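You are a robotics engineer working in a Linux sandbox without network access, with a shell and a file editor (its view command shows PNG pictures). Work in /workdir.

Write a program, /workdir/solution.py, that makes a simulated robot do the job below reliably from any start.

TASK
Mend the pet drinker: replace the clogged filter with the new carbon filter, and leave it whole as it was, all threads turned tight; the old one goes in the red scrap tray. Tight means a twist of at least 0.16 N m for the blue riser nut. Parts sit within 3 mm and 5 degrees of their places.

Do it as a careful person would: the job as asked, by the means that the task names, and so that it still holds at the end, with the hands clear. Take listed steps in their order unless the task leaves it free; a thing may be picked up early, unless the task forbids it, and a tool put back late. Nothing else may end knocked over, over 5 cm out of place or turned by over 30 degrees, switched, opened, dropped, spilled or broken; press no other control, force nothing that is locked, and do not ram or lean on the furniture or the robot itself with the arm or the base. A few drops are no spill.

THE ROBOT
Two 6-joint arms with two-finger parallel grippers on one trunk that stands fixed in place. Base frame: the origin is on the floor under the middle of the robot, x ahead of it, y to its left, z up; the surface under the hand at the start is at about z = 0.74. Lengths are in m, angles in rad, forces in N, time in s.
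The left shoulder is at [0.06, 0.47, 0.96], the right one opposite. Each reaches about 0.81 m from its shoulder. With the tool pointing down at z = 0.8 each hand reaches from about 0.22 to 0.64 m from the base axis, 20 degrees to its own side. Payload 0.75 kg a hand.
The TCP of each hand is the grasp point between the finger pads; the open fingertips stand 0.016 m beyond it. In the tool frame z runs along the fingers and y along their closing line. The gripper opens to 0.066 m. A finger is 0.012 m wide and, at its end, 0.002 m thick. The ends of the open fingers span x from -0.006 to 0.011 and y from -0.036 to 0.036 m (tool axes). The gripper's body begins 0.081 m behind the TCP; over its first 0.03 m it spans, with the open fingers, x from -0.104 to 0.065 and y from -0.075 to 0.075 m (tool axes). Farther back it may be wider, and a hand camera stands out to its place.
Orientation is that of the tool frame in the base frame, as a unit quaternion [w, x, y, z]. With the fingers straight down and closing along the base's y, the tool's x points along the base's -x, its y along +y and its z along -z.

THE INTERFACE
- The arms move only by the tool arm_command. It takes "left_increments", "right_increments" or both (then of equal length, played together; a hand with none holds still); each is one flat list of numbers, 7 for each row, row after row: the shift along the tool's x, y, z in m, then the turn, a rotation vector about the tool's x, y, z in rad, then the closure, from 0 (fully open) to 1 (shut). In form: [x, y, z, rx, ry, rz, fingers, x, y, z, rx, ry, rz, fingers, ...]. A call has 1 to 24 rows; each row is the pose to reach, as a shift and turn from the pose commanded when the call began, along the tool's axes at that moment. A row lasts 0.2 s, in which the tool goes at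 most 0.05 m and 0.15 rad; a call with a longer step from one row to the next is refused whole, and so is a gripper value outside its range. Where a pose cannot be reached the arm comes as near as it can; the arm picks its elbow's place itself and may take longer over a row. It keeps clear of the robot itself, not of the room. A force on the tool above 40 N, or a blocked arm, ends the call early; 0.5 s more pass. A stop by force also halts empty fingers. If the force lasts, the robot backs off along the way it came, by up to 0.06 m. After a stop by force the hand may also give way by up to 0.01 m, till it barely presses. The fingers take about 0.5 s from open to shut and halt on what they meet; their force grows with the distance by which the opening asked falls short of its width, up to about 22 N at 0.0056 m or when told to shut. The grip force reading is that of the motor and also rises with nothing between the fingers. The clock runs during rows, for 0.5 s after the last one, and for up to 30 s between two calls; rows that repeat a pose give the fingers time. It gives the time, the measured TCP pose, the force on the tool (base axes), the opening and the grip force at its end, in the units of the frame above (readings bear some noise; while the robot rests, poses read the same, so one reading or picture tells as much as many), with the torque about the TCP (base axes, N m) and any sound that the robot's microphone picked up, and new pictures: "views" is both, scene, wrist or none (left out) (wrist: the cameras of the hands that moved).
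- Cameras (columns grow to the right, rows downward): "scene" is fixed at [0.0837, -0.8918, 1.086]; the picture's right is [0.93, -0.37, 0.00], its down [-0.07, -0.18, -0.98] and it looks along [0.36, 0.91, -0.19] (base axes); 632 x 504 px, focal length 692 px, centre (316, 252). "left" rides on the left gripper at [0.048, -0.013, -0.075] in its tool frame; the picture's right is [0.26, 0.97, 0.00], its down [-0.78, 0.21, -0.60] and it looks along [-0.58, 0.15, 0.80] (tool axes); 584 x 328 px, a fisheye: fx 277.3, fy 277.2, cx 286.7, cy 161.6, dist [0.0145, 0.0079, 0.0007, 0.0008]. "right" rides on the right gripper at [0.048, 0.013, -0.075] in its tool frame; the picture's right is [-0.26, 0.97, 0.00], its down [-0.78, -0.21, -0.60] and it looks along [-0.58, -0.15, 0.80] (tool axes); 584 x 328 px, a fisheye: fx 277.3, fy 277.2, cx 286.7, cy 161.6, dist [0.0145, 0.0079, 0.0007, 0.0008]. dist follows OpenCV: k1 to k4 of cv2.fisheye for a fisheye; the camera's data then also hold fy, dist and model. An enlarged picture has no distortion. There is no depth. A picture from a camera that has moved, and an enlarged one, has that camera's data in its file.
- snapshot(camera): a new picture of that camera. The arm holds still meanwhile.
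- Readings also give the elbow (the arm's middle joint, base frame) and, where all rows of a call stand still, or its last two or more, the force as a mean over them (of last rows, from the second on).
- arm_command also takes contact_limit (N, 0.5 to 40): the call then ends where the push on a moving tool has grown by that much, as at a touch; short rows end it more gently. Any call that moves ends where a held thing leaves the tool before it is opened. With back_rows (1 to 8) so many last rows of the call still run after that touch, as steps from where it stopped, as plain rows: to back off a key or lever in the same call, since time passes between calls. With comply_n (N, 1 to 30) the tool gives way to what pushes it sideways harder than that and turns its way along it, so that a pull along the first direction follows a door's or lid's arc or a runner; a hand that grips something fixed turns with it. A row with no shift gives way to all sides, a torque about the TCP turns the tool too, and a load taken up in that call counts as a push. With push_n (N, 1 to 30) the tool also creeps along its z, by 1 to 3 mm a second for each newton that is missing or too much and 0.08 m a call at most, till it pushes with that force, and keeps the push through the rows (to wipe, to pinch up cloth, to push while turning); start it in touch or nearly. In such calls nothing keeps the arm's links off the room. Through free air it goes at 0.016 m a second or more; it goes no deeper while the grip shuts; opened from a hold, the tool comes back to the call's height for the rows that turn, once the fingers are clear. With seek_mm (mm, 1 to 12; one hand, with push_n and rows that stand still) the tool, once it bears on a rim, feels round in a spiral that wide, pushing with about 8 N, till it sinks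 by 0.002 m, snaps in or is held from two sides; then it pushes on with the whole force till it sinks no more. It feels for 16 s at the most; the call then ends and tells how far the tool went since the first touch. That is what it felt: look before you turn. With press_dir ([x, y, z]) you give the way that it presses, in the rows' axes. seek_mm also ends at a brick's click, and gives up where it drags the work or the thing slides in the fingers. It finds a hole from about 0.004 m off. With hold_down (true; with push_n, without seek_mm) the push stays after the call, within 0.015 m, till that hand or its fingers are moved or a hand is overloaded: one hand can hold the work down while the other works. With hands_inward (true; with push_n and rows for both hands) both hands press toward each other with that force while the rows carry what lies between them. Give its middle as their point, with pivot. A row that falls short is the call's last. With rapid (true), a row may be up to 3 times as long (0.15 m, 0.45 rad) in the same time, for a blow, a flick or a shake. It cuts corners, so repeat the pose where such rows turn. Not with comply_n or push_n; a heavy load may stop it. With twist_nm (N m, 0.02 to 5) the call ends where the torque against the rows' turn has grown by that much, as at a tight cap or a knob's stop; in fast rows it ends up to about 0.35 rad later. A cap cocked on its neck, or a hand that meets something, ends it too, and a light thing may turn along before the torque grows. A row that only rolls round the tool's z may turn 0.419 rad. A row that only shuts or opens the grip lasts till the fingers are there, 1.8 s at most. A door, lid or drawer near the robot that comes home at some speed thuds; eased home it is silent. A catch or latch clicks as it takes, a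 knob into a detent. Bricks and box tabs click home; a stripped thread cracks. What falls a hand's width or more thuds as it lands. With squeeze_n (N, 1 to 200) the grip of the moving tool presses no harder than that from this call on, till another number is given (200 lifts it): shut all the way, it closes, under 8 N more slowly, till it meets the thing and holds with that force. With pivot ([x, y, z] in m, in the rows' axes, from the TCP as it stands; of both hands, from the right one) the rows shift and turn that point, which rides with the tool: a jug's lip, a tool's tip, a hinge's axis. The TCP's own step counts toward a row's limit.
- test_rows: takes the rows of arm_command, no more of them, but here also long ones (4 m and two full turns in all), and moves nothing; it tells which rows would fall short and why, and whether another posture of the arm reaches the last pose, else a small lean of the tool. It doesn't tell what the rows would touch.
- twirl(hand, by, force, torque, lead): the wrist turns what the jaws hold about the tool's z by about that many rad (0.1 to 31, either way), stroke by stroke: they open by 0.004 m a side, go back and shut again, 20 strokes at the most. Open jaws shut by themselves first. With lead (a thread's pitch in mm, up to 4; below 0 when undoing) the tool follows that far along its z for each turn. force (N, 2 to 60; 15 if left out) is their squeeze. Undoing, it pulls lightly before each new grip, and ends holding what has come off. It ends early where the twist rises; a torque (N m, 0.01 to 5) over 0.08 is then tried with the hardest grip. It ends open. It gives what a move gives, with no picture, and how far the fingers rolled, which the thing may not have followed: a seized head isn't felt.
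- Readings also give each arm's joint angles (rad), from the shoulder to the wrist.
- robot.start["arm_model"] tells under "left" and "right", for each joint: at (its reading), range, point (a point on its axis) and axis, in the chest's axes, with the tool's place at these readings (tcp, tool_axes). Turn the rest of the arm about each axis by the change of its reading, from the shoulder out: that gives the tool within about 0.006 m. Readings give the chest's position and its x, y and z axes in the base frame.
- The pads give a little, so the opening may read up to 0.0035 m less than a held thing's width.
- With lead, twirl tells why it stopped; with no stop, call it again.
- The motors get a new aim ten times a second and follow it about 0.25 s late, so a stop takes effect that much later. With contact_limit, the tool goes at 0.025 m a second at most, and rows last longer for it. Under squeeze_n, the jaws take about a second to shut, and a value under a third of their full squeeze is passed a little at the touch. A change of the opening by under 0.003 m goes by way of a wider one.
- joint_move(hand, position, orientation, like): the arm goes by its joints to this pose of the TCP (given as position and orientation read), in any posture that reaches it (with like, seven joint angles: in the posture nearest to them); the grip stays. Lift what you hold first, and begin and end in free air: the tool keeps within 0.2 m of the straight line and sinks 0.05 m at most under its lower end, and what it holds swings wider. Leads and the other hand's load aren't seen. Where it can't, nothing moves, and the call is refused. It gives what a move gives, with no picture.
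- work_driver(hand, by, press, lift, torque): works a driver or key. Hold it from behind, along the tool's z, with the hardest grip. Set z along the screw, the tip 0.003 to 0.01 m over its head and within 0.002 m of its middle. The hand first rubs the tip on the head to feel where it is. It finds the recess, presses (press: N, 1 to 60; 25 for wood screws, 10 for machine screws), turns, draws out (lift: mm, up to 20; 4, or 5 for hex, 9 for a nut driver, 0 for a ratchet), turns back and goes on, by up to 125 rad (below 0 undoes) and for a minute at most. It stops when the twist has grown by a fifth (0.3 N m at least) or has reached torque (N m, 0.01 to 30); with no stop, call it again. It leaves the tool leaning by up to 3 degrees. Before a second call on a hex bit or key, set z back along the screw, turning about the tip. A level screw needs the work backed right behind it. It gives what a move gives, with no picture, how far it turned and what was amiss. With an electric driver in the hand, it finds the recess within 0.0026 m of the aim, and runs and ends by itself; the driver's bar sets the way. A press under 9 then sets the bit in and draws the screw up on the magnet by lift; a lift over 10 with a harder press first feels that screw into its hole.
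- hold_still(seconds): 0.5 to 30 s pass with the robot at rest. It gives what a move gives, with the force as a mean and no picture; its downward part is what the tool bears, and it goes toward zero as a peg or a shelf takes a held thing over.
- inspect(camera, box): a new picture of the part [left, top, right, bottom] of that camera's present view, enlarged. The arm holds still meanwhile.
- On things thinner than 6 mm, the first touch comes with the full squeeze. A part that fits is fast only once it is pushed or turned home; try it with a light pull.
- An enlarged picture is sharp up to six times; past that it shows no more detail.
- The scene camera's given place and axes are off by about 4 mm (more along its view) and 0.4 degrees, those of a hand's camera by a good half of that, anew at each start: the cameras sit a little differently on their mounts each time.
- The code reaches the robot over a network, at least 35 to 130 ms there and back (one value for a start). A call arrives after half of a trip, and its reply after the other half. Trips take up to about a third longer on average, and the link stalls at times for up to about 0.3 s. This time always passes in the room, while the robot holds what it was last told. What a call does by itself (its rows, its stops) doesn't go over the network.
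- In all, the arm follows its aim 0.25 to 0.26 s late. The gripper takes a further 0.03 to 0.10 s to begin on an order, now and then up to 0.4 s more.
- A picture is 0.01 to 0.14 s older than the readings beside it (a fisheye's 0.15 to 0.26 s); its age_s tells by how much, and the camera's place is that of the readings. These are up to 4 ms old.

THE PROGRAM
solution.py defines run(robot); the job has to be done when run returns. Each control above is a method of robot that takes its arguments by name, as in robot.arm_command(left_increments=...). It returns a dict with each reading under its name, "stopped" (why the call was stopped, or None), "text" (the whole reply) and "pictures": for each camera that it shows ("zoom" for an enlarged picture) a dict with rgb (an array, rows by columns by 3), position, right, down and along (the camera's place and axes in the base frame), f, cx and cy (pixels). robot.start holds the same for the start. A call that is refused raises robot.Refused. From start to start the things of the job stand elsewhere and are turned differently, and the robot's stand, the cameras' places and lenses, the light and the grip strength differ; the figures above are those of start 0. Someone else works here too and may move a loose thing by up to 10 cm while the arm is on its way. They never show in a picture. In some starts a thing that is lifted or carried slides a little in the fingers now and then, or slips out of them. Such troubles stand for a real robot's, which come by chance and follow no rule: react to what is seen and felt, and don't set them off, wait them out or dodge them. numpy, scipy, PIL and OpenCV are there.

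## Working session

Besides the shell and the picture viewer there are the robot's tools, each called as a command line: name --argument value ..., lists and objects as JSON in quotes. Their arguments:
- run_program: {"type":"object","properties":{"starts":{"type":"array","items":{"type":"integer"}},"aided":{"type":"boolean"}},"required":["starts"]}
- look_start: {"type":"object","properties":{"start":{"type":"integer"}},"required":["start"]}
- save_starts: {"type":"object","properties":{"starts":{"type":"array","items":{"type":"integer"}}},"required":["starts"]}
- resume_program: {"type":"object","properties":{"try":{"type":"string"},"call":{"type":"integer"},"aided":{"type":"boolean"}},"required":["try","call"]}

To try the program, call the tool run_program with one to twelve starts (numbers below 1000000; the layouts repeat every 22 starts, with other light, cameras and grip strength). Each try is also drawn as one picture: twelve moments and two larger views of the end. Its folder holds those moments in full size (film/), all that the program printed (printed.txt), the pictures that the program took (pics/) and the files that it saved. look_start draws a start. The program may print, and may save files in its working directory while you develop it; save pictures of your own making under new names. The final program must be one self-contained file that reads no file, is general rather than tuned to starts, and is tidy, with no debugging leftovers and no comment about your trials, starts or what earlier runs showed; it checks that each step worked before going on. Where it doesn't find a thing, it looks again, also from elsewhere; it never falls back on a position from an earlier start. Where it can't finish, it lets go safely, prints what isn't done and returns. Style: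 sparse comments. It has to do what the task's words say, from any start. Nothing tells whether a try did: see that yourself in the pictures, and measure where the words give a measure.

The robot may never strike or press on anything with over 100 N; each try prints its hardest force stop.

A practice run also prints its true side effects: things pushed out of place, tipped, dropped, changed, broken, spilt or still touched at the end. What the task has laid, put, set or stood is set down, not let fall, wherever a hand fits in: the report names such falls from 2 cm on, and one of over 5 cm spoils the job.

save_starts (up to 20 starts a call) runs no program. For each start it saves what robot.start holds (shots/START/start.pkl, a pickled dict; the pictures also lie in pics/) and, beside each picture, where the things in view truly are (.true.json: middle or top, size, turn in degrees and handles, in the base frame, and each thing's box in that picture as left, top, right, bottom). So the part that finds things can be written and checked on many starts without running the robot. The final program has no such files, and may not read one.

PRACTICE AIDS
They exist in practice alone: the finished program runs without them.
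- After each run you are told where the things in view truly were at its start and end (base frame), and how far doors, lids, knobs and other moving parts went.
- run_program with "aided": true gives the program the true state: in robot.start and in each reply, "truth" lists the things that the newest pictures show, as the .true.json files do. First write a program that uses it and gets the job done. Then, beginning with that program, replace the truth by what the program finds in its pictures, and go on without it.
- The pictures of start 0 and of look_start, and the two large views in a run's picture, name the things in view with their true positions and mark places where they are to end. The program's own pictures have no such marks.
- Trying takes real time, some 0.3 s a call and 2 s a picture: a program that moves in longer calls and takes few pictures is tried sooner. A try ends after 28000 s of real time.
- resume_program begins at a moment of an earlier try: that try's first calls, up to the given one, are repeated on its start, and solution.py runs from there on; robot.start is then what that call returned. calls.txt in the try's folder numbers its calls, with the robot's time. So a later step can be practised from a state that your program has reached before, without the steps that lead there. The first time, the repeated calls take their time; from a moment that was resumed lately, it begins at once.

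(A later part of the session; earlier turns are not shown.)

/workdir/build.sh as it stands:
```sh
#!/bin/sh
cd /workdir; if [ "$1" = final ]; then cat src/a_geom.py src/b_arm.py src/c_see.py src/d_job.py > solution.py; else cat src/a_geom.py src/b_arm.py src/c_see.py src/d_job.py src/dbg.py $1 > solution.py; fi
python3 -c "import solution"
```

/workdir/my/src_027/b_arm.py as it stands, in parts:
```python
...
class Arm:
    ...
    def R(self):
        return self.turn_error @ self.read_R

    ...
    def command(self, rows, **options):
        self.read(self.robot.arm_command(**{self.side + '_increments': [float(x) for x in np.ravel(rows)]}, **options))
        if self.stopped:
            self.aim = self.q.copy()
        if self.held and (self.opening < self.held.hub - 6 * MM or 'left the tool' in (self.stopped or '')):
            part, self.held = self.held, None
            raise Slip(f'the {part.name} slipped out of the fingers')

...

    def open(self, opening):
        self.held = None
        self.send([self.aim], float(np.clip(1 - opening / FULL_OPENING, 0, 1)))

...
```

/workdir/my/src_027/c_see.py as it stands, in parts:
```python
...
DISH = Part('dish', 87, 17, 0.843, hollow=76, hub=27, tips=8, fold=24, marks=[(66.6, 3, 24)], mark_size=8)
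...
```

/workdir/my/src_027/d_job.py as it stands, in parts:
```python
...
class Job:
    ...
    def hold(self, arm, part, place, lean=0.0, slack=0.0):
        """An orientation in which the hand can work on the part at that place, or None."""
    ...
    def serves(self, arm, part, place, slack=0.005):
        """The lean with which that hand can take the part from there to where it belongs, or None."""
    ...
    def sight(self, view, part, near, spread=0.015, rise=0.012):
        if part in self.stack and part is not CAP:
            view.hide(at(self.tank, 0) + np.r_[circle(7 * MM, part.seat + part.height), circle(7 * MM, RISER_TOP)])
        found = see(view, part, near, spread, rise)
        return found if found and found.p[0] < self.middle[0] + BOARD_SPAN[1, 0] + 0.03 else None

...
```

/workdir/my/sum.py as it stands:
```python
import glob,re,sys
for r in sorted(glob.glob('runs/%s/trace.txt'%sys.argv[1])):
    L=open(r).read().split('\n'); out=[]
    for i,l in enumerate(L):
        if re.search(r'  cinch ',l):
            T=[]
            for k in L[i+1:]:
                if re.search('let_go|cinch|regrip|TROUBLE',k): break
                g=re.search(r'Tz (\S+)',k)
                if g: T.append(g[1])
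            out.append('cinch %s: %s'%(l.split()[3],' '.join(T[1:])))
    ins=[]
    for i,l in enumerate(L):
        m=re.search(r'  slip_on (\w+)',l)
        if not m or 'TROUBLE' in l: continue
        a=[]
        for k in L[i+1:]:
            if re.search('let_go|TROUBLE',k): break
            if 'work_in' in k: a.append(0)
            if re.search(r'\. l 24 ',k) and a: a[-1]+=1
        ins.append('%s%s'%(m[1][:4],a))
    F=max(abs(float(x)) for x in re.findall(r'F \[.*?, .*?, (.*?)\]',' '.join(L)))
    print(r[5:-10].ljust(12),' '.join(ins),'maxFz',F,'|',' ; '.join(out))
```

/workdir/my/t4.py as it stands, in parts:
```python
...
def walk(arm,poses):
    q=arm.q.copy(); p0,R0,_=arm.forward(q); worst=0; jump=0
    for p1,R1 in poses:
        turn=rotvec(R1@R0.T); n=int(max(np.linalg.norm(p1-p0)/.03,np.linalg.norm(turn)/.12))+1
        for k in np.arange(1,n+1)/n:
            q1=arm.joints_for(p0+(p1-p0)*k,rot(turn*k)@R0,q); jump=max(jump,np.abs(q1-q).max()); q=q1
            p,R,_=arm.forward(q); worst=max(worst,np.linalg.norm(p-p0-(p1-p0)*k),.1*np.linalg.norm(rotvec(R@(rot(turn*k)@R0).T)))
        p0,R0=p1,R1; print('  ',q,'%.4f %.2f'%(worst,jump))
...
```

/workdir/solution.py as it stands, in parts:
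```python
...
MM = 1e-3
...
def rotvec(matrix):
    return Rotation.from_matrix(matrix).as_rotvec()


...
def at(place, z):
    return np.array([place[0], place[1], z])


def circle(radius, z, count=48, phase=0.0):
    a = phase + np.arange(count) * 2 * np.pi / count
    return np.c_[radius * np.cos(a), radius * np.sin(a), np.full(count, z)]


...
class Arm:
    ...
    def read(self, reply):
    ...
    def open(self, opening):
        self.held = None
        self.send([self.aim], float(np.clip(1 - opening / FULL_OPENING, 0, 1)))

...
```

```bash
cd /workdir; python3 my/sum.py '027*' | cut -c1-190; n=$(grep -n "slipped" runs/027_start1020/trace.txt | head -1 | cut -d: -f1); sed -n "$((n-4)),$((n+48))p" runs/027_start1020/trace.txt | cut -c1-170
```

```text
027_start1013 new[2] siev[2] dish[2] nut[4] leaf[2] cap[2] maxFz 14.1 | cinch 0.35: 0.28 0.36 0.41 0.26
027_start1014 new[1] siev[1] dish[2] nut[2] leaf[1] cap[1] maxFz 12.6 | cinch 0.34: 0.24 0.35 0.42 0.4
027_start1015 new[2] siev[1] dish[2] nut[2] leaf[2] cap[2] maxFz 15.2 | cinch 0.33: 0.26 0.29 0.37 0.56
027_start1016 new[1] siev[2] dish[2] nut[2] leaf[1] cap[1] maxFz 14.7 | cinch 0.315: 0.26 0.28 0.33 0.29 0.29 0.17 0.09 0.21 0.35 0.47
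027_start1017 new[2] siev[2] dish[2] nut[2] leaf[2] cap[2] maxFz 13.5 | cinch 0.325: 0.16 0.28 0.31 0.33 0.39
027_start1018 new[2] siev[2] dish[1] nut[2] leaf[2] cap[1] maxFz 12.3 | cinch 0.325: 0.17 0.31 0.32 0.25
027_start1019 new[3] siev[1] dish[1] nut[1] leaf[1] cap[1] maxFz 12.7 | cinch 0.345: 0.19 0.07 0.24 0.29 0.4 0.49
027_start1020 new[2] siev[2] dish[2] nut[2] leaf[] leaf[2] cap[2] maxFz 13.4 | cinch 0.325: 0.28 0.25 0.3 0.23 0.2 0.18 0.28 0.31 0.39 0.41
027_start1021 new[1] siev[1] dish[1] nut[2] leaf[1] cap[2] maxFz 14.9 | cinch 0.34: 0.27 0.24 0.34 0.43 0.45
027_start1022 new[2] siev[3] dish[1] nut[2] leaf[1] cap[1] maxFz 14.5 | cinch 0.33: 0.27 0.41 0.33
027_start1025 new[2] siev[2] dish[] dish[] dish[2] nut[2] leaf[3] cap[3] maxFz 15.0 | cinch 0.34: 0.21 0.28 0.31 0.35 0.4 0.06
027_start1031 new[1] siev[3] dish[2] nut[2] leaf[2] cap[2] maxFz 13.0 | cinch 0.34: 0.24 0.05 0.23 0.3 0.35 0.39 0.54
361  681     see leaf [439.9 496.8 767.4] (array([-0.6, -0.2,  0.1]), array([-0.3,  2. ]), 'yaw 1.3 sup 1.00') None 0.3s
361  681   slip_on leaf 
362  684    !! stopped in row 12 (left hand): the held thing left the tool; the commanded pose is now the measured one 
362  684       . l 20 [462.3 315.6 887.5] j7 0.35 op 0.0 F [4.6, -0.6, -0.5] Tz 0.04
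362  684   TROUBLE in slip_on the leaf slipped out of the fingers
362  684 TROUBLE in fit the leaf slipped out of the fingers
362  684 free_hand
363  686       . l 1 [462.  315.9 887.4] j7 0.35 op 29.8 F [-1.3, -0.3, -0.5] Tz -0.04
364  687       . l 5 [458.1 316.7 938.4] j7 0.35 op 29.8 F [0.0, -0.2, -1.4] Tz 0.01
364  687   locate leaf
365  690       . l 11 [477.7 155.4 936. ] j7 0.62 op 66.0 F [-5.2, 3.5, -1.2] Tz -0.04
366  690     see dish [478.2 155.4 843. ] (array([ 0.1,  0.2, -0.2]), array([ 0., -0.]), 'yaw 13.9 sup 1.00') None 0.1s
366  690     see leaf [478.3 155.6 878. ] None None 0.1s
366  690   search leaf [0.461, 0.316, 0.861] 
367  693       . l 12 [422.6 317.3 952.7] j7 0.38 op 66.0 F [3.1, -1.3, 0.3] Tz 0.04
368  693     see leaf [461.2 315.9 749. ] (array([-13.9,  86.2,   7.3]), array([2.4, 3.2]), 'yaw 10.1 sup 0.99') None 0.3s
368  693 fit leaf
368  693   over_tank
369  697       . l 12 [476.2 154.3 933.6] j7 0.63 op 66.0 F [-4.7, 3.0, -0.8] Tz -0.08
370  697     see dish [478.3 155.6 843. ] (array([-0.3,  0. , -0.1]), array([ 0.1, -0. ]), 'yaw 13.9 sup 1.00') None 0.2s
370  697   over left leaf 0.0
371  701       . l 16 [448.7 399.6 817.4] j7 0.13 op 66.0 F [0.3, -0.6, 1.3] Tz -0.02
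372  701     see leaf [447.3 402.1 749. ] (array([3.4, 2.6, 0. ]), array([-1.5,  3.9]), 'yaw 10.3 sup 0.99') None 0.3s
372  701   grip left leaf [0.451, 0.405, 0.749] 
373  703       . l 5 [451.5 404.9 784.6] j7 0.02 op 42.9 F [1.5, 0.2, 1.2] Tz 0.0
374  704       . l 3 [448.2 405.4 775.1] j7 0.02 op 42.9 F [-0.8, -0.5, 1.2] Tz 0.01
375  705       . l 2 [450.6 406.  774.5] j7 0.02 op 42.9 F [-0.1, 0.4, 0.7] Tz -0.01
376  706       . l 2 [451.4 405.2 776.2] j7 0.02 op 42.9 F [-0.3, -0.7, -1.9] Tz -0.06
377  707       . l 1 [452.2 405.7 776.5] j7 0.02 op 0.1 F [-0.1, -0.3, -2.2] Tz -0.02
377  707   TROUBLE in grip the fingers did not close on the leaf
377  707 TROUBLE in fit the fingers did not close on the leaf
377  707 free_hand
378  708       . l 1 [452.7 405.  777. ] j7 0.02 op 29.8 F [0.6, 0.0, -2.7] Tz -0.04
379  710       . l 6 [453.5 405.5 837.1] j7 0.05 op 29.8 F [-0.5, -0.1, -1.8] Tz -0.01
379  710 fit leaf
379  710   over_tank
380  714       . l 16 [476.4 155.2 933. ] j7 0.63 op 65.8 F [-5.1, 3.7, -0.7] Tz -0.05
381  714     see dish [478.  155.7 843. ] (array([ 0.2, -0.2, -0.3]), array([ 0.1, -0. ]), 'yaw 13.8 sup 1.00') None 0.2s
381  714   over left leaf 0.0
382  718       . l 16 [452.5 404.8 816.6] j7 0.13 op 65.8 F [0.5, 0.0, 0.8] Tz 0.01
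383  718     see leaf [450.7 404.7 749. ] None None 0.6s
383  718     see leaf [450.7 404.7 749. ] (array([55.2,  1.9, -0.8]), array([-0.5, -0.2]), 'yaw 10.4 sup 0.93') None 0.3s
384  721       . l 7 [504.  404.7 815.4] j7 0.11 op 65.8 F [-4.1, 0.7, -0.1] Tz 0.0
385  721     see leaf [505.9 406.5 749. ] (array([-0.2, -1.6, -0.1]), array([-1.6,  4.2]), 'yaw 10.1 sup 0.97') None 0.3s
385  721   grip left leaf [0.506, 0.405, 0.749] 
386  723       . l 5 [507.4 406.5 784.3] j7 0.03 op 43.1 F [0.6, -0.5, 1.7] Tz -0.01
387  724       . l 3 [506.6 405.7 777.6] j7 0.02 op 43.1 F [0.4, -0.5, 2.1] Tz 0.0
388  726       . l 1 [506.1 405.3 777.2] j7 0.02 op 22.7 F [0.1, -0.1, 3.0] Tz 0.01
389  727       . l 4 [504.3 404.1 795.6] j7 0.02 op 22.7 F [0.5, 0.3, -1.8] Tz -0.01
390  727     see leaf [503.7 403.7 767.3] (array([ 0.3, -1.1, -1. ]), array([-0.3,  1.8]), 'yaw 14.7 sup 1.00') None 0.2s
390  727   slip_on leaf 
391  732       . l 17 [478.4 153.7 934.6] j7 0.37 op 22.7 F [-5.4, 3.2, -1.3] Tz -0.04
392  732     see leaf [477.6 155.  905.3] (array([ 0.1, -0. , -0.2]), array([ 0.6, -3.5]), 'yaw -0.1 sup 0.98') None 0.3s
```

```bash
cd /workdir; n=$(grep -n "another way" runs/027_start1021/trace.txt | head -1 | cut -d: -f1); sed -n "$((n-14)),$((n+14))p" runs/027_start1021/trace.txt | cut -c1-170; grep -n -B2 "slipped" runs/027_start1025/trace.txt | grep -v TROUBLE | cut -c1-170;  grep -n -B2 "slipped" runs/027_start1015/trace.txt | grep -v TROUBLE | cut -c1-170
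```

```text
158  283     see clogged filter [389.1 119.  789.4] (array([-0.7, -0.1, -0.3]), array([-0.9,  0.1]), 'yaw -29.7 sup 1.00') None 0.3s
159  284       . l 4 [390.2 119.2 788.1] j7 0.85 op 24.8 F [0.4, -0.8, 0.4] Tz 0.02
160  286       . l 5 [390.7 118.6 778.1] j7 0.85 op 24.8 F [-0.7, 0.6, 4.7] Tz -0.02
160  286   let_go left 0.819
161  287       . l 1 [390.  118.8 775.6] j7 0.86 op 39.0 F [0.2, -0.3, 0.8] Tz -0.03
162  288       . l 4 [389.5 119.3 815.8] j7 0.85 op 39.0 F [-0.8, 0.1, -0.4] Tz 0.0
163  289       . l 1 [390.  119.1 818.1] j7 0.85 op 66.2 F [0.3, -0.5, -2.0] Tz 0.06
164  289     see clogged filter [390.4 118.6 749. ] (array([ 0.3, -0.4, -0.5]), array([-0.4,  0.7]), 'yaw 27.0 sup 1.00') None 0.3s
164  289 scrap clogged filter
164  289   over right clogged filter 0.419
165  294       . l 17 [417.2 450.  968. ] j7 0.07 op 66.2 F [-0.3, -1.0, -1.9] Tz 0.05
166  300       . r 24 [392.8 112.6 809.3] j7 -0.01 op 66.0 F [-3.6, -7.0, 1.0] Tz -0.03
167  300       . r 2 [392.7 112.7 809.4] j7 -0.01 op 66.0 F [-4.2, -6.3, 0.9] Tz -0.03
168  300     see clogged filter [390.7 118.2 749. ] (array([1.5, 3.6, 0.8]), array([0.8, 1.6]), 'yaw 27.5 sup 0.74') None 1.2s
168  300   TROUBLE in over the clogged filter has to be reached in another way
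168  300 TROUBLE in scrap the clogged filter has to be reached in another way
168  300 free_hand
169  303       . r 1 [392.7 112.9 809.4] j7 -0.01 op 66.0 F [-3.4, -6.6, -0.3] Tz -0.03
170  304       . r 6 [391.1 111.6 859.5] j7 -0.02 op 66.0 F [-1.5, 0.8, -2.6] Tz -0.01
170  304 scrap clogged filter
170  304   over right clogged filter 0.541
171  307       . r 7 [394.1 119.7 819.4] j7 -0.01 op 66.0 F [4.2, 7.7, -1.5] Tz 0.04
172  307     see clogged filter [392.9 123.5 749. ] (array([-0.2, -1.8, -0.2]), array([-0.5, -1.7]), 'yaw 19.4 sup 0.99') None 0.4s
173  309       . r 6 [389.7 118.3 820.5] j7 -0.03 op 66.0 F [4.1, 6.9, -1.3] Tz -0.07
174  309     see clogged filter [392.1 119.6 749. ] (array([ 0.1, -0.4,  0.4]), array([ 0. , -0.1]), 'yaw 16.7 sup 0.99') None 0.3s
174  309   over_tray  0.07
175  313       . r 16 [ 572.3 -107.2  857.8] j7 -0.02 op 66.0 F [-4.6, -4.1, 0.1] Tz 0.01
176  313     see tray [ 573.1 -105.2  749. ] (array([ 2.6, -4.1,  3.3]), array([-0.3, -0.1]), 'yaw -46.3 sup 0.97') None 0.3s
176  313   over right clogged filter 0.541
402-303  531    !! stopped in row 10 (left hand): the held thing left the tool; the commanded pose is now the measured one heard: thud
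403-303  531       . l 16 [560.4 292.  914.6] j7 0.36 op 0.0 F [1.9, -0.4, 2.0] Tz 0.07
--
431-319  556    !! stopped in row 7 (left hand): the held thing left the tool; the commanded pose is now the measured one 
432-319  556       . l 16 [569.8 344.4 877. ] j7 0.27 op 0.0 F [2.3, 0.1, 0.5] Tz 0.03
209-144  274    !! stopped in row 15 (left hand): the force on the tool changed by as much as was asked; the commanded pose now lies on the row's line, as far along as th
210-144  274       . l 21 [476.3 204.9 897.6] j7 0.56 op 11.7 F [-2.0, 2.1, -0.1] Tz -0.03
```

```bash
cd /workdir; ./build.sh final; awk 'length>132 {print FILENAME": "FNR": "length}' solution.py; python3 - <<'E'
import ast,re,collections
src=open('solution.py').read(); t=ast.parse(src)
names=collections.Counter(re.findall(r'[A-Za-z_]\w*',src))
for n in ast.walk(t):
    if isinstance(n,(ast.FunctionDef,ast.ClassDef)) and names[n.name]<2: print('unused def',n.name)
    if isinstance(n,ast.Name) and isinstance(n.ctx,ast.Store) and names[n.id]<2: print('unused name',n.id)
    if isinstance(n,ast.Attribute) and isinstance(n.ctx,ast.Store) and names[n.attr]<2: print('unused attr',n.attr)
    if isinstance(n,ast.FunctionDef):
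        used={x.id for x in ast.walk(n) if isinstance(x,ast.Name) and isinstance(x.ctx,ast.Load)}
        st={x.id for x in ast.walk(n) if isinstance(x,ast.Name) and isinstance(x.ctx,ast.Store)}|{a.arg for a in n.args.args}
        u=st-used-{'_','self'}
        if u: print('unused local',n.name,u)
print(re.findall(r'open\(|print\(|pickle|truth|import \w+',src))
E
wc -l solution.py
```

```text
solution.py: 242: 138
solution.py: 345: 135
solution.py: 442: 141
solution.py: 496: 137
solution.py: 685: 137
solution.py: 716: 135
solution.py: 770: 135
solution.py: 902: 140
['import suppress', 'import chain', 'import cv2', 'import numpy', 'import map_coordinates', 'import least_squares', 'import Rotation', 'open(', 'open(', 'open(', 'open(', 'open(', 'open(', 'print(', 'print(', 'print(']
1264 solution.py
```

```bash
cd /workdir; sed -i 's/\.open(/.set_jaws(/; s/def open(/def set_jaws(/' src/b_arm.py src/d_job.py my/drop.py; for n in 242 345 442 496 685 716 770 902; do sed -n ${n}p solution.py; done
```

```text
        return q[2] > 0.5 and np.linalg.norm(p1 + self.shift_error - p) < MM and np.linalg.norm(rotvec(self.turn_error @ R1 @ R.T)) < 0.01
        self.command([[0, 0, -rise * k, 0, 0, -angle * k, self.closure] for k in np.r_[np.arange(1, count + 1) / count, 1]], **options)
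    hollow: radius within its rim; hub: width where it is gripped; tips: height of the fingertips then; mouth: height of its bore's lower end
    count, labels, stats, _ = cv2.connectedComponentsWithStats(((depth > np.maximum(0.2, deepest / 2)) & (ground > 45)).astype(np.uint8))
                things += [(place, 0, part.radius, place[2] + 3 * MM), (place, 0, part.hub / 2, place[2] + part.height * (part.hub > 0))]
                points = np.r_[points, R1 @ arm.foot + np.concatenate([circle(arm.held.radius * k, 0, 24) for k in (0, 0.3, 0.65, 1)])]
            if self.hold(arm, part, spot, lean, 0.01) is not None and (not taker or self.serves(taker, part, spot, 0.012) is not None):
            found = next(filter(None, (self.sight(view, DISH, at(self.tank, DISH.seat + z), 0.12, 0.03) for z in (0, 0.012, -0.012))), None)
```

```bash
cd /workdir; export OMP_NUM_THREADS=1; python3 - <<'E'
def sub(f,old,new):
    s=open(f).read(); assert s.count(old)==1,(f,old); open(f,'w').write(s.replace(old,new))
sub('src/b_arm.py',"""        return q[2] > 0.5 and np.linalg.norm(p1 + self.shift_error - p) < MM and np.linalg.norm(rotvec(self.turn_error @ R1 @ R.T)) < 0.01
""","""        short, askew = np.linalg.norm([p1 + self.shift_error - p, rotvec(self.turn_error @ R1 @ R.T)], axis=1)
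        return q[2] > 0.5 and short < MM and askew < 0.01
""")
sub('src/b_arm.py',"""        self.command([[0, 0, -rise * k, 0, 0, -angle * k, self.closure] for k in np.r_[np.arange(1, count + 1) / count, 1]], **options)
""","""        shares = np.r_[np.arange(1, count + 1) / count, 1]
        self.command([[0, 0, -rise * k, 0, 0, -angle * k, self.closure] for k in shares], **options)
""")
sub('src/c_see.py',"""    hollow: radius within its rim; hub: width where it is gripped; tips: height of the fingertips then; mouth: height of its bore's lower end
""","""    hub: width where it is gripped; tips: height of the fingertips then
    hollow: radius within its rim; mouth: height of its bore's lower end
""")
sub('src/c_see.py',"""    count, labels, stats, _ = cv2.connectedComponentsWithStats(((depth > np.maximum(0.2, deepest / 2)) & (ground > 45)).astype(np.uint8))
""","""    dark = (depth > np.maximum(0.2, deepest / 2)) & (ground > 45)
    count, labels, stats, _ = cv2.connectedComponentsWithStats(dark.astype(np.uint8))
""")
sub('src/d_job.py',"""                things += [(place, 0, part.radius, place[2] + 3 * MM), (place, 0, part.hub / 2, place[2] + part.height * (part.hub > 0))]
""","""                things += [(place, 0, part.radius, place[2] + 3 * MM)]
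                things += [(place, 0, part.hub / 2, place[2] + part.height * (part.hub > 0))]
""")
sub('src/d_job.py',"""                points = np.r_[points, R1 @ arm.foot + np.concatenate([circle(arm.held.radius * k, 0, 24) for k in (0, 0.3, 0.65, 1)])]
""","""                underside = np.concatenate([circle(arm.held.radius * k, 0, 24) for k in (0, 0.3, 0.65, 1)])
                points = np.r_[points, R1 @ arm.foot + underside]
""")
sub('src/d_job.py',"""            if self.hold(arm, part, spot, lean, 0.01) is not None and (not taker or self.serves(taker, part, spot, 0.012) is not None):
""","""            if (self.hold(arm, part, spot, lean, 0.01) is not None
                    and (not taker or self.serves(taker, part, spot, 0.012) is not None)):
""")
sub('src/d_job.py',"""            found = next(filter(None, (self.sight(view, DISH, at(self.tank, DISH.seat + z), 0.12, 0.03) for z in (0, 0.012, -0.012))), None)
""","""            sightings = (self.sight(view, DISH, at(self.tank, DISH.seat + z), 0.12, 0.03) for z in (0, 0.012, -0.012))
            found = next(filter(None, sightings), None)
""")
E
python3 my/mock.py 0 9 13 | grep -E "calls|mended|Not" | cut -c1-80; ./build.sh final; mkdir -p my/src_028; cp src/* my/src_028/; cp solution.py my/final_028.py
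```

```text
The drinker is mended.
   calls 356 pics 75 t 675 cpu 7 [] {'right': (np.float64(0.83), ''), 'left': (n
The drinker is mended.
   calls 357 pics 75 t 678 cpu 7 ['miss tray in scrap clogged filter'] {'right':
The drinker is mended.
   calls 358 pics 76 t 680 cpu 7 [] {'right': (np.float64(0.83), 'scrap clogged 
```

run_program --starts '[52001,52002,52003,52004,52005,52006,52007,52008,52009,52010,52011,52012]'

```text
start 52001: the program ran to its end; ended at 718 s after 415 calls; force stops 0; side effects: none; picture: runs/028_start52001/film.png
truly, at the start (base frame, m): carbon filter middle [0.312, -0.067, 0.76], turned 104.0 degrees; steel hair sieve middle [0.43, 0.052, 0.832], turned -90.0 degrees; white drinking dish middle [0.43, 0.052, 0.851], turned -90.0 degrees; green leaf spout middle [0.43, 0.052, 0.88], turned -90.0 degrees; blue riser nut middle [0.43, 0.052, 0.866], turned -90.0 degrees; orange spout cap middle [0.43, 0.052, 0.896], turned -90.0 degrees; drinker scrap top [0.475, -0.258, 0.753], turned -90.0 degrees; pet drinker tank middle [0.43, 0.052, 0.822], turned -90.0 degrees; grey drinker board middle [0.4, 0.052, 0.744], turned -90.0 degrees; red scrap tray middle [0.475, -0.258, 0.764], turned -90.0 degrees; pet drinker leaflet middle [0.69, 0.052, 0.873], turned -90.0 degrees
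truly, at the end (base frame, m): carbon filter middle [0.427, 0.056, 0.818], turned 91.0 degrees; steel hair sieve middle [0.427, 0.056, 0.832], turned -93.0 degrees; white drinking dish middle [0.427, 0.056, 0.851], turned -93.0 degrees; green leaf spout middle [0.426, 0.056, 0.88], turned -99.0 degrees; blue riser nut middle [0.426, 0.056, 0.866], turned -3.0 degrees; orange spout cap middle [0.426, 0.056, 0.896], turned -90.0 degrees; clogged filter middle [0.469, -0.258, 0.764], turned -91.0 degrees; drinker scrap top [0.475, -0.258, 0.753], turned -90.0 degrees; red scrap tray middle [0.475, -0.258, 0.764], turned -90.0 degrees; pet drinker tank middle [0.426, 0.056, 0.822], turned -93.0 degrees
The drinker is mended.

start 52002: the program ran to its end; ended at 766 s after 411 calls; force stops 0; side effects: none; picture: runs/028_start52002/film.png
truly, at the start (base frame, m): carbon filter middle [0.324, 0.08, 0.76], turned 104.0 degrees; white drinking dish middle [0.43, 0.202, 0.851], turned -90.0 degrees; green leaf spout middle [0.43, 0.202, 0.88], turned -90.0 degrees; orange spout cap middle [0.43, 0.202, 0.896], turned -90.0 degrees; clogged filter middle [0.43, 0.202, 0.818], turned -90.0 degrees; drinker scrap top [0.475, -0.108, 0.753], turned -90.0 degrees; pet drinker tank middle [0.43, 0.202, 0.822], turned -90.0 degrees; grey drinker board middle [0.4, 0.202, 0.744], turned -90.0 degrees; red scrap tray middle [0.475, -0.108, 0.764], turned -90.0 degrees; pet drinker leaflet middle [0.69, 0.202, 0.873], turned -90.0 degrees
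truly, at the end (base frame, m): carbon filter middle [0.428, 0.205, 0.818], turned 90.0 degrees; white drinking dish middle [0.428, 0.205, 0.851], turned -91.0 degrees; green leaf spout middle [0.428, 0.205, 0.88], turned -98.0 degrees; orange spout cap middle [0.427, 0.205, 0.896], turned -90.0 degrees; clogged filter middle [0.475, -0.106, 0.764], turned -97.0 degrees; drinker scrap top [0.475, -0.108, 0.753], turned -90.0 degrees; pet drinker tank middle [0.427, 0.205, 0.822], turned -91.0 degrees; grey drinker board middle [0.4, 0.202, 0.744], turned -90.0 degrees; pet drinker leaflet middle [0.69, 0.202, 0.873], turned -90.0 degrees; red scrap tray middle [0.475, -0.108, 0.764], turned -90.0 degrees
the clogged filter slipped out of the fingers: trying again
The drinker is mended.

start 52003: the program ran to its end; ended at 748 s after 415 calls; force stops 0; side effects: none; picture: runs/028_start52003/film.png
truly, at the start (base frame, m): carbon filter middle [0.353, -0.102, 0.76], turned 69.0 degrees; steel hair sieve middle [0.48, 0.102, 0.832], turned -90.0 degrees; white drinking dish middle [0.48, 0.102, 0.851], turned -90.0 degrees; green leaf spout middle [0.48, 0.102, 0.88], turned -90.0 degrees; blue riser nut middle [0.48, 0.102, 0.866], turned -90.0 degrees; orange spout cap middle [0.48, 0.102, 0.896], turned -90.0 degrees; drinker scrap top [0.525, -0.208, 0.753], turned -90.0 degrees; pet drinker tank middle [0.48, 0.102, 0.822], turned -90.0 degrees; grey drinker board middle [0.45, 0.102, 0.744], turned -90.0 degrees; red scrap tray middle [0.525, -0.208, 0.764], turned -90.0 degrees
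truly, at the end (base frame, m): carbon filter middle [0.481, 0.101, 0.818], turned 83.0 degrees; steel hair sieve middle [0.481, 0.101, 0.832], turned -91.0 degrees; white drinking dish middle [0.481, 0.101, 0.851], turned -92.0 degrees; green leaf spout middle [0.481, 0.101, 0.88], turned -91.0 degrees; blue riser nut middle [0.48, 0.101, 0.866], turned 15.0 degrees; orange spout cap middle [0.48, 0.101, 0.896], turned -90.0 degrees; clogged filter middle [0.525, -0.209, 0.764], turned -90.0 degrees; drinker scrap top [0.525, -0.208, 0.753], turned -90.0 degrees; red scrap tray middle [0.525, -0.208, 0.764], turned -90.0 degrees; pet drinker tank middle [0.48, 0.101, 0.822], turned -90.0 degrees; grey drinker board middle [0.45, 0.102, 0.744], turned -90.0 degrees
The drinker is mended.

start 52004: the program ran to its end; ended at 727 s after 403 calls; force stops 0; side effects: none; picture: runs/028_start52004/film.png
truly, at the start (base frame, m): carbon filter middle [0.442, 0.003, 0.76], turned -23.0 degrees; steel hair sieve middle [0.43, 0.152, 0.832], turned -90.0 degrees; white drinking dish middle [0.43, 0.152, 0.851], turned -90.0 degrees; green leaf spout middle [0.43, 0.152, 0.88], turned -90.0 degrees; blue riser nut middle [0.43, 0.152, 0.866], turned -90.0 degrees; orange spout cap middle [0.43, 0.152, 0.896], turned -90.0 degrees; clogged filter middle [0.43, 0.152, 0.818], turned -90.0 degrees; drinker scrap top [0.475, -0.158, 0.753], turned -90.0 degrees; red scrap tray middle [0.475, -0.158, 0.764], turned -90.0 degrees; pet drinker tank middle [0.43, 0.152, 0.822], turned -90.0 degrees; grey drinker board middle [0.4, 0.152, 0.744], turned -90.0 degrees
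truly, at the end (base frame, m): carbon filter middle [0.431, 0.152, 0.818], turned -13.0 degrees; steel hair sieve middle [0.431, 0.152, 0.832], turned -90.0 degrees; white drinking dish middle [0.431, 0.152, 0.851], turned -91.0 degrees; green leaf spout middle [0.431, 0.152, 0.88], turned -94.0 degrees; blue riser nut middle [0.43, 0.152, 0.866], turned 15.0 degrees; orange spout cap middle [0.43, 0.152, 0.896], turned -91.0 degrees; clogged filter middle [0.474, -0.157, 0.764], turned -89.0 degrees; drinker scrap top [0.475, -0.158, 0.753], turned -90.0 degrees; pet drinker tank middle [0.43, 0.152, 0.822], turned -90.0 degrees; red scrap tray middle [0.475, -0.158, 0.764], turned -90.0 degrees; grey drinker board middle [0.4, 0.152, 0.744], turned -90.0 degrees; pet drinker leaflet middle [0.69, 0.152, 0.873], turned -90.0 degrees
The drinker is mended.

start 52005: the program ran to its end; ended at 304 s after 168 calls; force stops 0; side effects: drinker worn was dropped, not set down; picture: runs/028_start52005/film.png
truly, at the start (base frame, m): carbon filter middle [0.366, 0.062, 0.76], turned 112.0 degrees; steel hair sieve middle [0.53, 0.152, 0.832], turned -90.0 degrees; white drinking dish middle [0.53, 0.152, 0.851], turned -90.0 degrees; green leaf spout middle [0.53, 0.152, 0.88], turned -90.0 degrees; orange spout cap middle [0.53, 0.152, 0.896], turned -90.0 degrees; clogged filter middle [0.53, 0.152, 0.818], turned -90.0 degrees; drinker scrap top [0.575, -0.158, 0.753], turned -90.0 degrees; pet drinker tank middle [0.53, 0.152, 0.822], turned -90.0 degrees; grey drinker board middle [0.5, 0.152, 0.744], turned -90.0 degrees; red scrap tray middle [0.575, -0.158, 0.764], turned -90.0 degrees
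truly, at the end (base frame, m): carbon filter middle [0.366, 0.062, 0.76], turned 112.0 degrees; steel hair sieve middle [0.406, 0.349, 0.76], turned -81.0 degrees; white drinking dish middle [0.579, 0.365, 0.757], turned -82.0 degrees; green leaf spout middle [0.491, 0.499, 0.756], turned -101.0 degrees; blue riser nut middle [0.575, 0.5, 0.755], turned 26.0 degrees; orange spout cap middle [0.424, 0.485, 0.757], turned -90.0 degrees; clogged filter middle [0.521, 0.158, 0.818], turned -83.0 degrees; drinker scrap top [0.575, -0.158, 0.753], turned -90.0 degrees; pet drinker tank middle [0.521, 0.158, 0.822], turned -83.0 degrees; grey drinker board middle [0.5, 0.152, 0.744], turned -90.0 degrees; red scrap tray middle [0.575, -0.158, 0.764], turned -90.0 degrees
Not finished, as there is no room for the clogged filter. Not done: remove the clogged filter, scrap the clogged filter, fit the new filter, fit the sieve, fit the dish, fit the nut, fit the leaf, fit the cap.

start 52006: the program ran to its end; ended at 695 s after 374 calls; force stops 0; side effects: none; picture: runs/028_start52006/film.png
truly, at the start (base frame, m): carbon filter middle [0.3, -0.049, 0.76], turned 84.0 degrees; steel hair sieve middle [0.43, 0.052, 0.832], turned -90.0 degrees; white drinking dish middle [0.43, 0.052, 0.851], turned -90.0 degrees; green leaf spout middle [0.43, 0.052, 0.88], turned -90.0 degrees; blue riser nut middle [0.43, 0.052, 0.866], turned -90.0 degrees; orange spout cap middle [0.43, 0.052, 0.896], turned -90.0 degrees; clogged filter middle [0.43, 0.052, 0.818], turned -90.0 degrees; drinker scrap top [0.475, -0.258, 0.753], turned -90.0 degrees; pet drinker tank middle [0.43, 0.052, 0.822], turned -90.0 degrees; grey drinker board middle [0.4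, 0.052, 0.744], turned -90.0 degrees; red scrap tray middle [0.475, -0.258, 0.764], turned -90.0 degrees; pet drinker leaflet middle [0.69, 0.052, 0.873], turned -90.0 degrees
truly, at the end (base frame, m): carbon filter middle [0.429, 0.053, 0.818], turned 89.0 degrees; steel hair sieve middle [0.429, 0.053, 0.832], turned -91.0 degrees; white drinking dish middle [0.43, 0.053, 0.851], turned -93.0 degrees; green leaf spout middle [0.43, 0.053, 0.88], turned -91.0 degrees; clogged filter middle [0.477, -0.257, 0.764], turned -108.0 degrees; drinker scrap top [0.475, -0.258, 0.753], turned -90.0 degrees; red scrap tray middle [0.475, -0.258, 0.764], turned -90.0 degrees; pet drinker tank middle [0.429, 0.053, 0.822], turned -91.0 degrees
The drinker is mended.

start 52007: the program ran to its end; ended at 768 s after 420 calls; force stops 0; side effects: none; picture: runs/028_start52007/film.png
truly, at the start (base frame, m): carbon filter middle [0.325, -0.109, 0.76], turned -55.0 degrees; steel hair sieve middle [0.48, 0.102, 0.832], turned -90.0 degrees; white drinking dish middle [0.48, 0.102, 0.851], turned -90.0 degrees; green leaf spout middle [0.48, 0.102, 0.88], turned -90.0 degrees; orange spout cap middle [0.48, 0.102, 0.896], turned -90.0 degrees; clogged filter middle [0.48, 0.102, 0.818], turned -90.0 degrees; drinker scrap top [0.525, -0.208, 0.753], turned -90.0 degrees; pet drinker tank middle [0.48, 0.102, 0.822], turned -90.0 degrees; grey drinker board middle [0.45, 0.102, 0.744], turned -90.0 degrees; red scrap tray middle [0.525, -0.208, 0.764], turned -90.0 degrees
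truly, at the end (base frame, m): carbon filter middle [0.477, 0.103, 0.818], turned -30.0 degrees; steel hair sieve middle [0.477, 0.103, 0.832], turned -93.0 degrees; white drinking dish middle [0.477, 0.103, 0.851], turned -92.0 degrees; green leaf spout middle [0.478, 0.103, 0.88], turned -92.0 degrees; orange spout cap middle [0.477, 0.103, 0.896], turned -90.0 degrees; clogged filter middle [0.528, -0.206, 0.764], turned -128.0 degrees; drinker scrap top [0.525, -0.208, 0.753], turned -90.0 degrees; red scrap tray middle [0.525, -0.208, 0.764], turned -90.0 degrees; pet drinker tank middle [0.477, 0.103, 0.822], turned -92.0 degrees; grey drinker board middle [0.45, 0.102, 0.744], turned -90.0 degrees
The drinker is mended.

start 52008: the program ran to its end; ended at 759 s after 424 calls; force stops 0; side effects: none; picture: runs/028_start52008/film.png
truly, at the start (base frame, m): carbon filter middle [0.281, -0.16, 0.76], turned 135.0 degrees; steel hair sieve middle [0.43, 0.052, 0.832], turned -90.0 degrees; white drinking dish middle [0.43, 0.052, 0.851], turned -90.0 degrees; green leaf spout middle [0.43, 0.052, 0.88], turned -90.0 degrees; orange spout cap middle [0.43, 0.052, 0.896], turned -90.0 degrees; clogged filter middle [0.43, 0.052, 0.818], turned -90.0 degrees; drinker scrap top [0.475, -0.258, 0.753], turned -90.0 degrees; pet drinker tank middle [0.43, 0.052, 0.822], turned -90.0 degrees; grey drinker board middle [0.4, 0.052, 0.744], turned -90.0 degrees; pet drinker leaflet middle [0.69, 0.052, 0.873], turned -90.0 degrees; red scrap tray middle [0.475, -0.258, 0.764], turned -90.0 degrees
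truly, at the end (base frame, m): carbon filter middle [0.429, 0.061, 0.818], turned 156.0 degrees; steel hair sieve middle [0.429, 0.061, 0.832], turned -83.0 degrees; white drinking dish middle [0.429, 0.061, 0.851], turned -84.0 degrees; green leaf spout middle [0.428, 0.061, 0.88], turned -84.0 degrees; orange spout cap middle [0.429, 0.061, 0.896], turned -91.0 degrees; clogged filter middle [0.478, -0.251, 0.764], turned -81.0 degrees; drinker scrap top [0.475, -0.258, 0.753], turned -90.0 degrees; red scrap tray middle [0.475, -0.258, 0.764], turned -90.0 degrees; pet drinker tank middle [0.429, 0.061, 0.822], turned -82.0 degrees
The drinker is mended.

start 52009: the program ran to its end; ended at 782 s after 427 calls; force stops 0; side effects: none; picture: runs/028_start52009/film.png
truly, at the start (base frame, m): carbon filter middle [0.445, 0.008, 0.76], turned -139.0 degrees; steel hair sieve middle [0.43, 0.152, 0.832], turned -90.0 degrees; white drinking dish middle [0.43, 0.152, 0.851], turned -90.0 degrees; green leaf spout middle [0.43, 0.152, 0.88], turned -90.0 degrees; blue riser nut middle [0.43, 0.152, 0.866], turned -90.0 degrees; orange spout cap middle [0.43, 0.152, 0.896], turned -90.0 degrees; clogged filter middle [0.43, 0.152, 0.818], turned -90.0 degrees; drinker scrap top [0.475, -0.158, 0.753], turned -90.0 degrees; red scrap tray middle [0.475, -0.158, 0.764], turned -90.0 degrees; pet drinker tank middle [0.43, 0.152, 0.822], turned -90.0 degrees; grey drinker board middle [0.4, 0.152, 0.744], turned -90.0 degrees; pet drinker leaflet middle [0.69, 0.152, 0.873], turned -90.0 degrees
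truly, at the end (base frame, m): carbon filter middle [0.429, 0.152, 0.818], turned -140.0 degrees; white drinking dish middle [0.429, 0.151, 0.851], turned -86.0 degrees; green leaf spout middle [0.429, 0.152, 0.88], turned -88.0 degrees; orange spout cap middle [0.429, 0.152, 0.896], turned -90.0 degrees; clogged filter middle [0.473, -0.158, 0.764], turned -118.0 degrees; drinker scrap top [0.475, -0.158, 0.753], turned -90.0 degrees; pet drinker tank middle [0.429, 0.152, 0.822], turned -88.0 degrees; red scrap tray middle [0.475, -0.158, 0.764], turned -90.0 degrees; grey drinker board middle [0.4, 0.152, 0.744], turned -90.0 degrees; pet drinker leaflet middle [0.69, 0.152, 0.873], turned -90.0 degrees
the sieve slipped out of the fingers: trying again
The drinker is mended.

start 52010: the program ran to its end; ended at 747 s after 409 calls; force stops 0; side effects: none; picture: runs/028_start52010/film.png
truly, at the start (base frame, m): carbon filter middle [0.296, -0.009, 0.76], turned 158.0 degrees; white drinking dish middle [0.43, 0.102, 0.851], turned -90.0 degrees; green leaf spout middle [0.43, 0.102, 0.88], turned -90.0 degrees; orange spout cap middle [0.43, 0.102, 0.896], turned -90.0 degrees; clogged filter middle [0.43, 0.102, 0.818], turned -90.0 degrees; drinker scrap top [0.475, -0.208, 0.753], turned -90.0 degrees; pet drinker tank middle [0.43, 0.102, 0.822], turned -90.0 degrees; grey drinker board middle [0.4, 0.102, 0.744], turned -90.0 degrees; red scrap tray middle [0.475, -0.208, 0.764], turned -90.0 degrees; pet drinker leaflet middle [0.69, 0.102, 0.873], turned -90.0 degrees
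truly, at the end (base frame, m): carbon filter middle [0.428, 0.102, 0.818], turned 147.0 degrees; white drinking dish middle [0.429, 0.101, 0.851], turned -92.0 degrees; green leaf spout middle [0.429, 0.102, 0.88], turned -92.0 degrees; orange spout cap middle [0.429, 0.102, 0.896], turned -96.0 degrees; clogged filter middle [0.475, -0.207, 0.764], turned -105.0 degrees; drinker scrap top [0.475, -0.208, 0.753], turned -90.0 degrees; red scrap tray middle [0.475, -0.208, 0.764], turned -90.0 degrees; pet drinker tank middle [0.429, 0.102, 0.822], turned -91.0 degrees; grey drinker board middle [0.4, 0.102, 0.744], turned -90.0 degrees
the cap slipped out of the fingers: trying again
The drinker is mended.

start 52011: the program ran to its end; ended at 718 s after 385 calls; force stops 0; side effects: none; picture: runs/028_start52011/film.png
truly, at the start (base frame, m): carbon filter middle [0.311, 0.045, 0.76], turned 132.0 degrees; steel hair sieve middle [0.48, 0.202, 0.832], turned -90.0 degrees; white drinking dish middle [0.48, 0.202, 0.851], turned -90.0 degrees; green leaf spout middle [0.48, 0.202, 0.88], turned -90.0 degrees; orange spout cap middle [0.48, 0.202, 0.896], turned -90.0 degrees; clogged filter middle [0.48, 0.202, 0.818], turned -90.0 degrees; drinker scrap top [0.525, -0.108, 0.753], turned -90.0 degrees; red scrap tray middle [0.525, -0.108, 0.764], turned -90.0 degrees; pet drinker tank middle [0.48, 0.202, 0.822], turned -90.0 degrees; grey drinker board middle [0.45, 0.202, 0.744], turned -90.0 degrees
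truly, at the end (base frame, m): carbon filter middle [0.479, 0.201, 0.818], turned 142.0 degrees; steel hair sieve middle [0.479, 0.201, 0.832], turned -92.0 degrees; white drinking dish middle [0.479, 0.201, 0.851], turned -93.0 degrees; green leaf spout middle [0.479, 0.201, 0.88], turned -94.0 degrees; clogged filter middle [0.53, -0.107, 0.764], turned -87.0 degrees; drinker scrap top [0.525, -0.108, 0.753], turned -90.0 degrees; pet drinker tank middle [0.479, 0.201, 0.822], turned -91.0 degrees; grey drinker board middle [0.45, 0.202, 0.744], turned -90.0 degrees; red scrap tray middle [0.525, -0.108, 0.764], turned -90.0 degrees; pet drinker leaflet middle [0.74, 0.202, 0.873], turned -90.0 degrees
The drinker is mended.

start 52012: the program ran to its end; ended at 745 s after 406 calls; force stops 0; side effects: none; picture: runs/028_start52012/film.png
truly, at the start (base frame, m): carbon filter middle [0.254, -0.113, 0.76], turned 135.0 degrees; white drinking dish middle [0.43, 0.052, 0.851], turned -90.0 degrees; green leaf spout middle [0.43, 0.052, 0.88], turned -90.0 degrees; orange spout cap middle [0.43, 0.052, 0.896], turned -90.0 degrees; drinker scrap top [0.475, -0.258, 0.753], turned -90.0 degrees; red scrap tray middle [0.475, -0.258, 0.764], turned -90.0 degrees; pet drinker tank middle [0.43, 0.052, 0.822], turned -90.0 degrees; grey drinker board middle [0.4, 0.052, 0.744], turned -90.0 degrees; pet drinker leaflet middle [0.69, 0.052, 0.873], turned -90.0 degrees
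truly, at the end (base frame, m): carbon filter middle [0.43, 0.049, 0.818], turned 147.0 degrees; steel hair sieve middle [0.43, 0.049, 0.832], turned -92.0 degrees; white drinking dish middle [0.43, 0.049, 0.851], turned -92.0 degrees; green leaf spout middle [0.43, 0.049, 0.88], turned -92.0 degrees; orange spout cap middle [0.43, 0.05, 0.896], turned -90.0 degrees; clogged filter middle [0.476, -0.263, 0.764], turned -135.0 degrees; drinker scrap top [0.475, -0.258, 0.753], turned -90.0 degrees; red scrap tray middle [0.475, -0.258, 0.764], turned -90.0 degrees; pet drinker tank middle [0.43, 0.05, 0.822], turned -91.0 degrees
The drinker is mended.
```

View /workdir/runs/028_start52005/film.png

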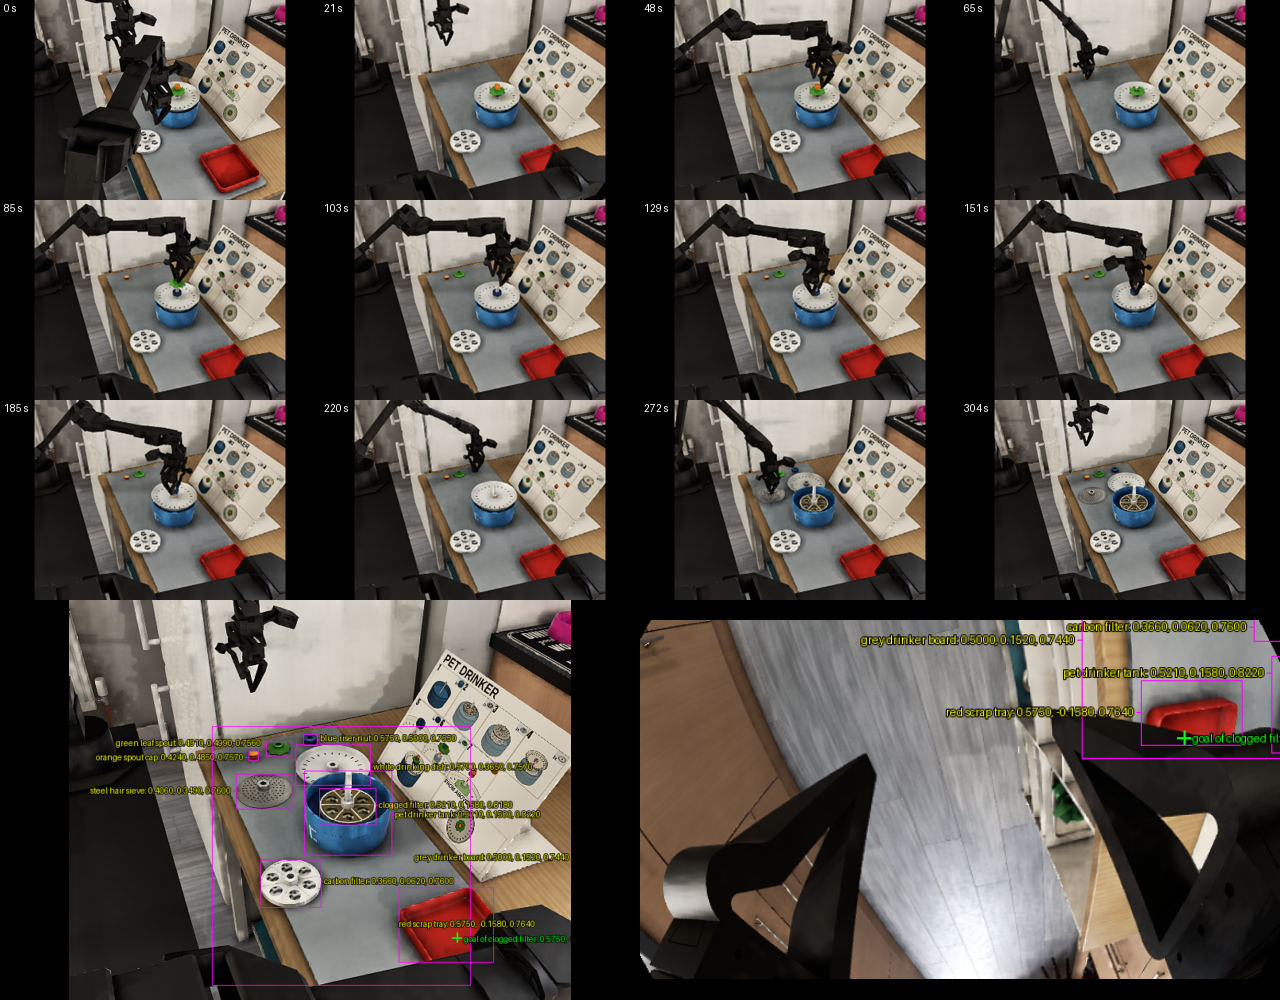

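```bash
cd /workdir; cat my/moved.py; tail -14 runs/028_start52005/calls.txt; grep -h "park left\|set_down left" runs/027_start1031/trace.txt runs/024_start1009/trace.txt | cut -c1-100 | grep set_down
```

```text
import pickle,glob,numpy as np,sys
for r in sorted(glob.glob('runs/01[3-8]*/log.pkl')+glob.glob('runs/021*/log.pkl')):
    seq={}
    for e in pickle.load(open(r,'rb')):
        for a in e['asks']:
            if a['truth'] and a['found'] and a['spread']>=.04 and np.hypot(*(a['found']['p']-a['near'])[:2])>.03 and e['tag'][:6]!='survey' and a['spread']<.19:
                print(r,e['n'],e['tag'],a['part'],np.round((a['found']['p']-a['near'])*1e3),a['truth']['centre'])
            if a['truth'] and a['part'] in('new filter','tray') and e['tag'][:6] in('survey','scrap '):
                c=np.array(a['truth']['centre'])
                if a['part'] in seq and np.linalg.norm(c-seq[a['part']])>.01: print('JUMP',r,e['n'],a['part'],seq[a['part']],c)
                seq[a['part']]=c
155 279.5 s inspect
156 283.0 s arm_command
157 283.1 s inspect
158 285.8 s arm_command
159 286.9 s arm_command
160 287.9 s arm_command
161 289.3 s arm_command
162 294.2 s arm_command
163 295.4 s arm_command
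164 296.7 s arm_command
165 297.7 s arm_command
166 299.4 s arm_command
167 300.3 s arm_command
168 304.2 s arm_command
 28   57   set_down left [0.424, 0.486, 0.749] 
 48   87   set_down left [0.491, 0.498, 0.749] 
120  228   set_down left [0.573, 0.5, 0.749] 
138  258   set_down left [0.575, 0.367, 0.749] 
156  288   set_down left [0.405, 0.352, 0.749] 
176  321   set_down left [0.386, 0.212, 0.749] 
219  389   set_down left [0.391, 0.067, 0.749] 
 26   56   set_down left [0.424, 0.486, 0.749] 
 43   84   set_down left [0.491, 0.498, 0.749] 
113  228   set_down left [0.573, 0.5, 0.749] 
131  260   set_down left [0.575, 0.367, 0.749] 
148  290   set_down left [0.405, 0.352, 0.749] 
168  325   set_down left [0.386, 0.207, 0.749] 
213  403   set_down left [0.391, 0.067, 0.749] 
```

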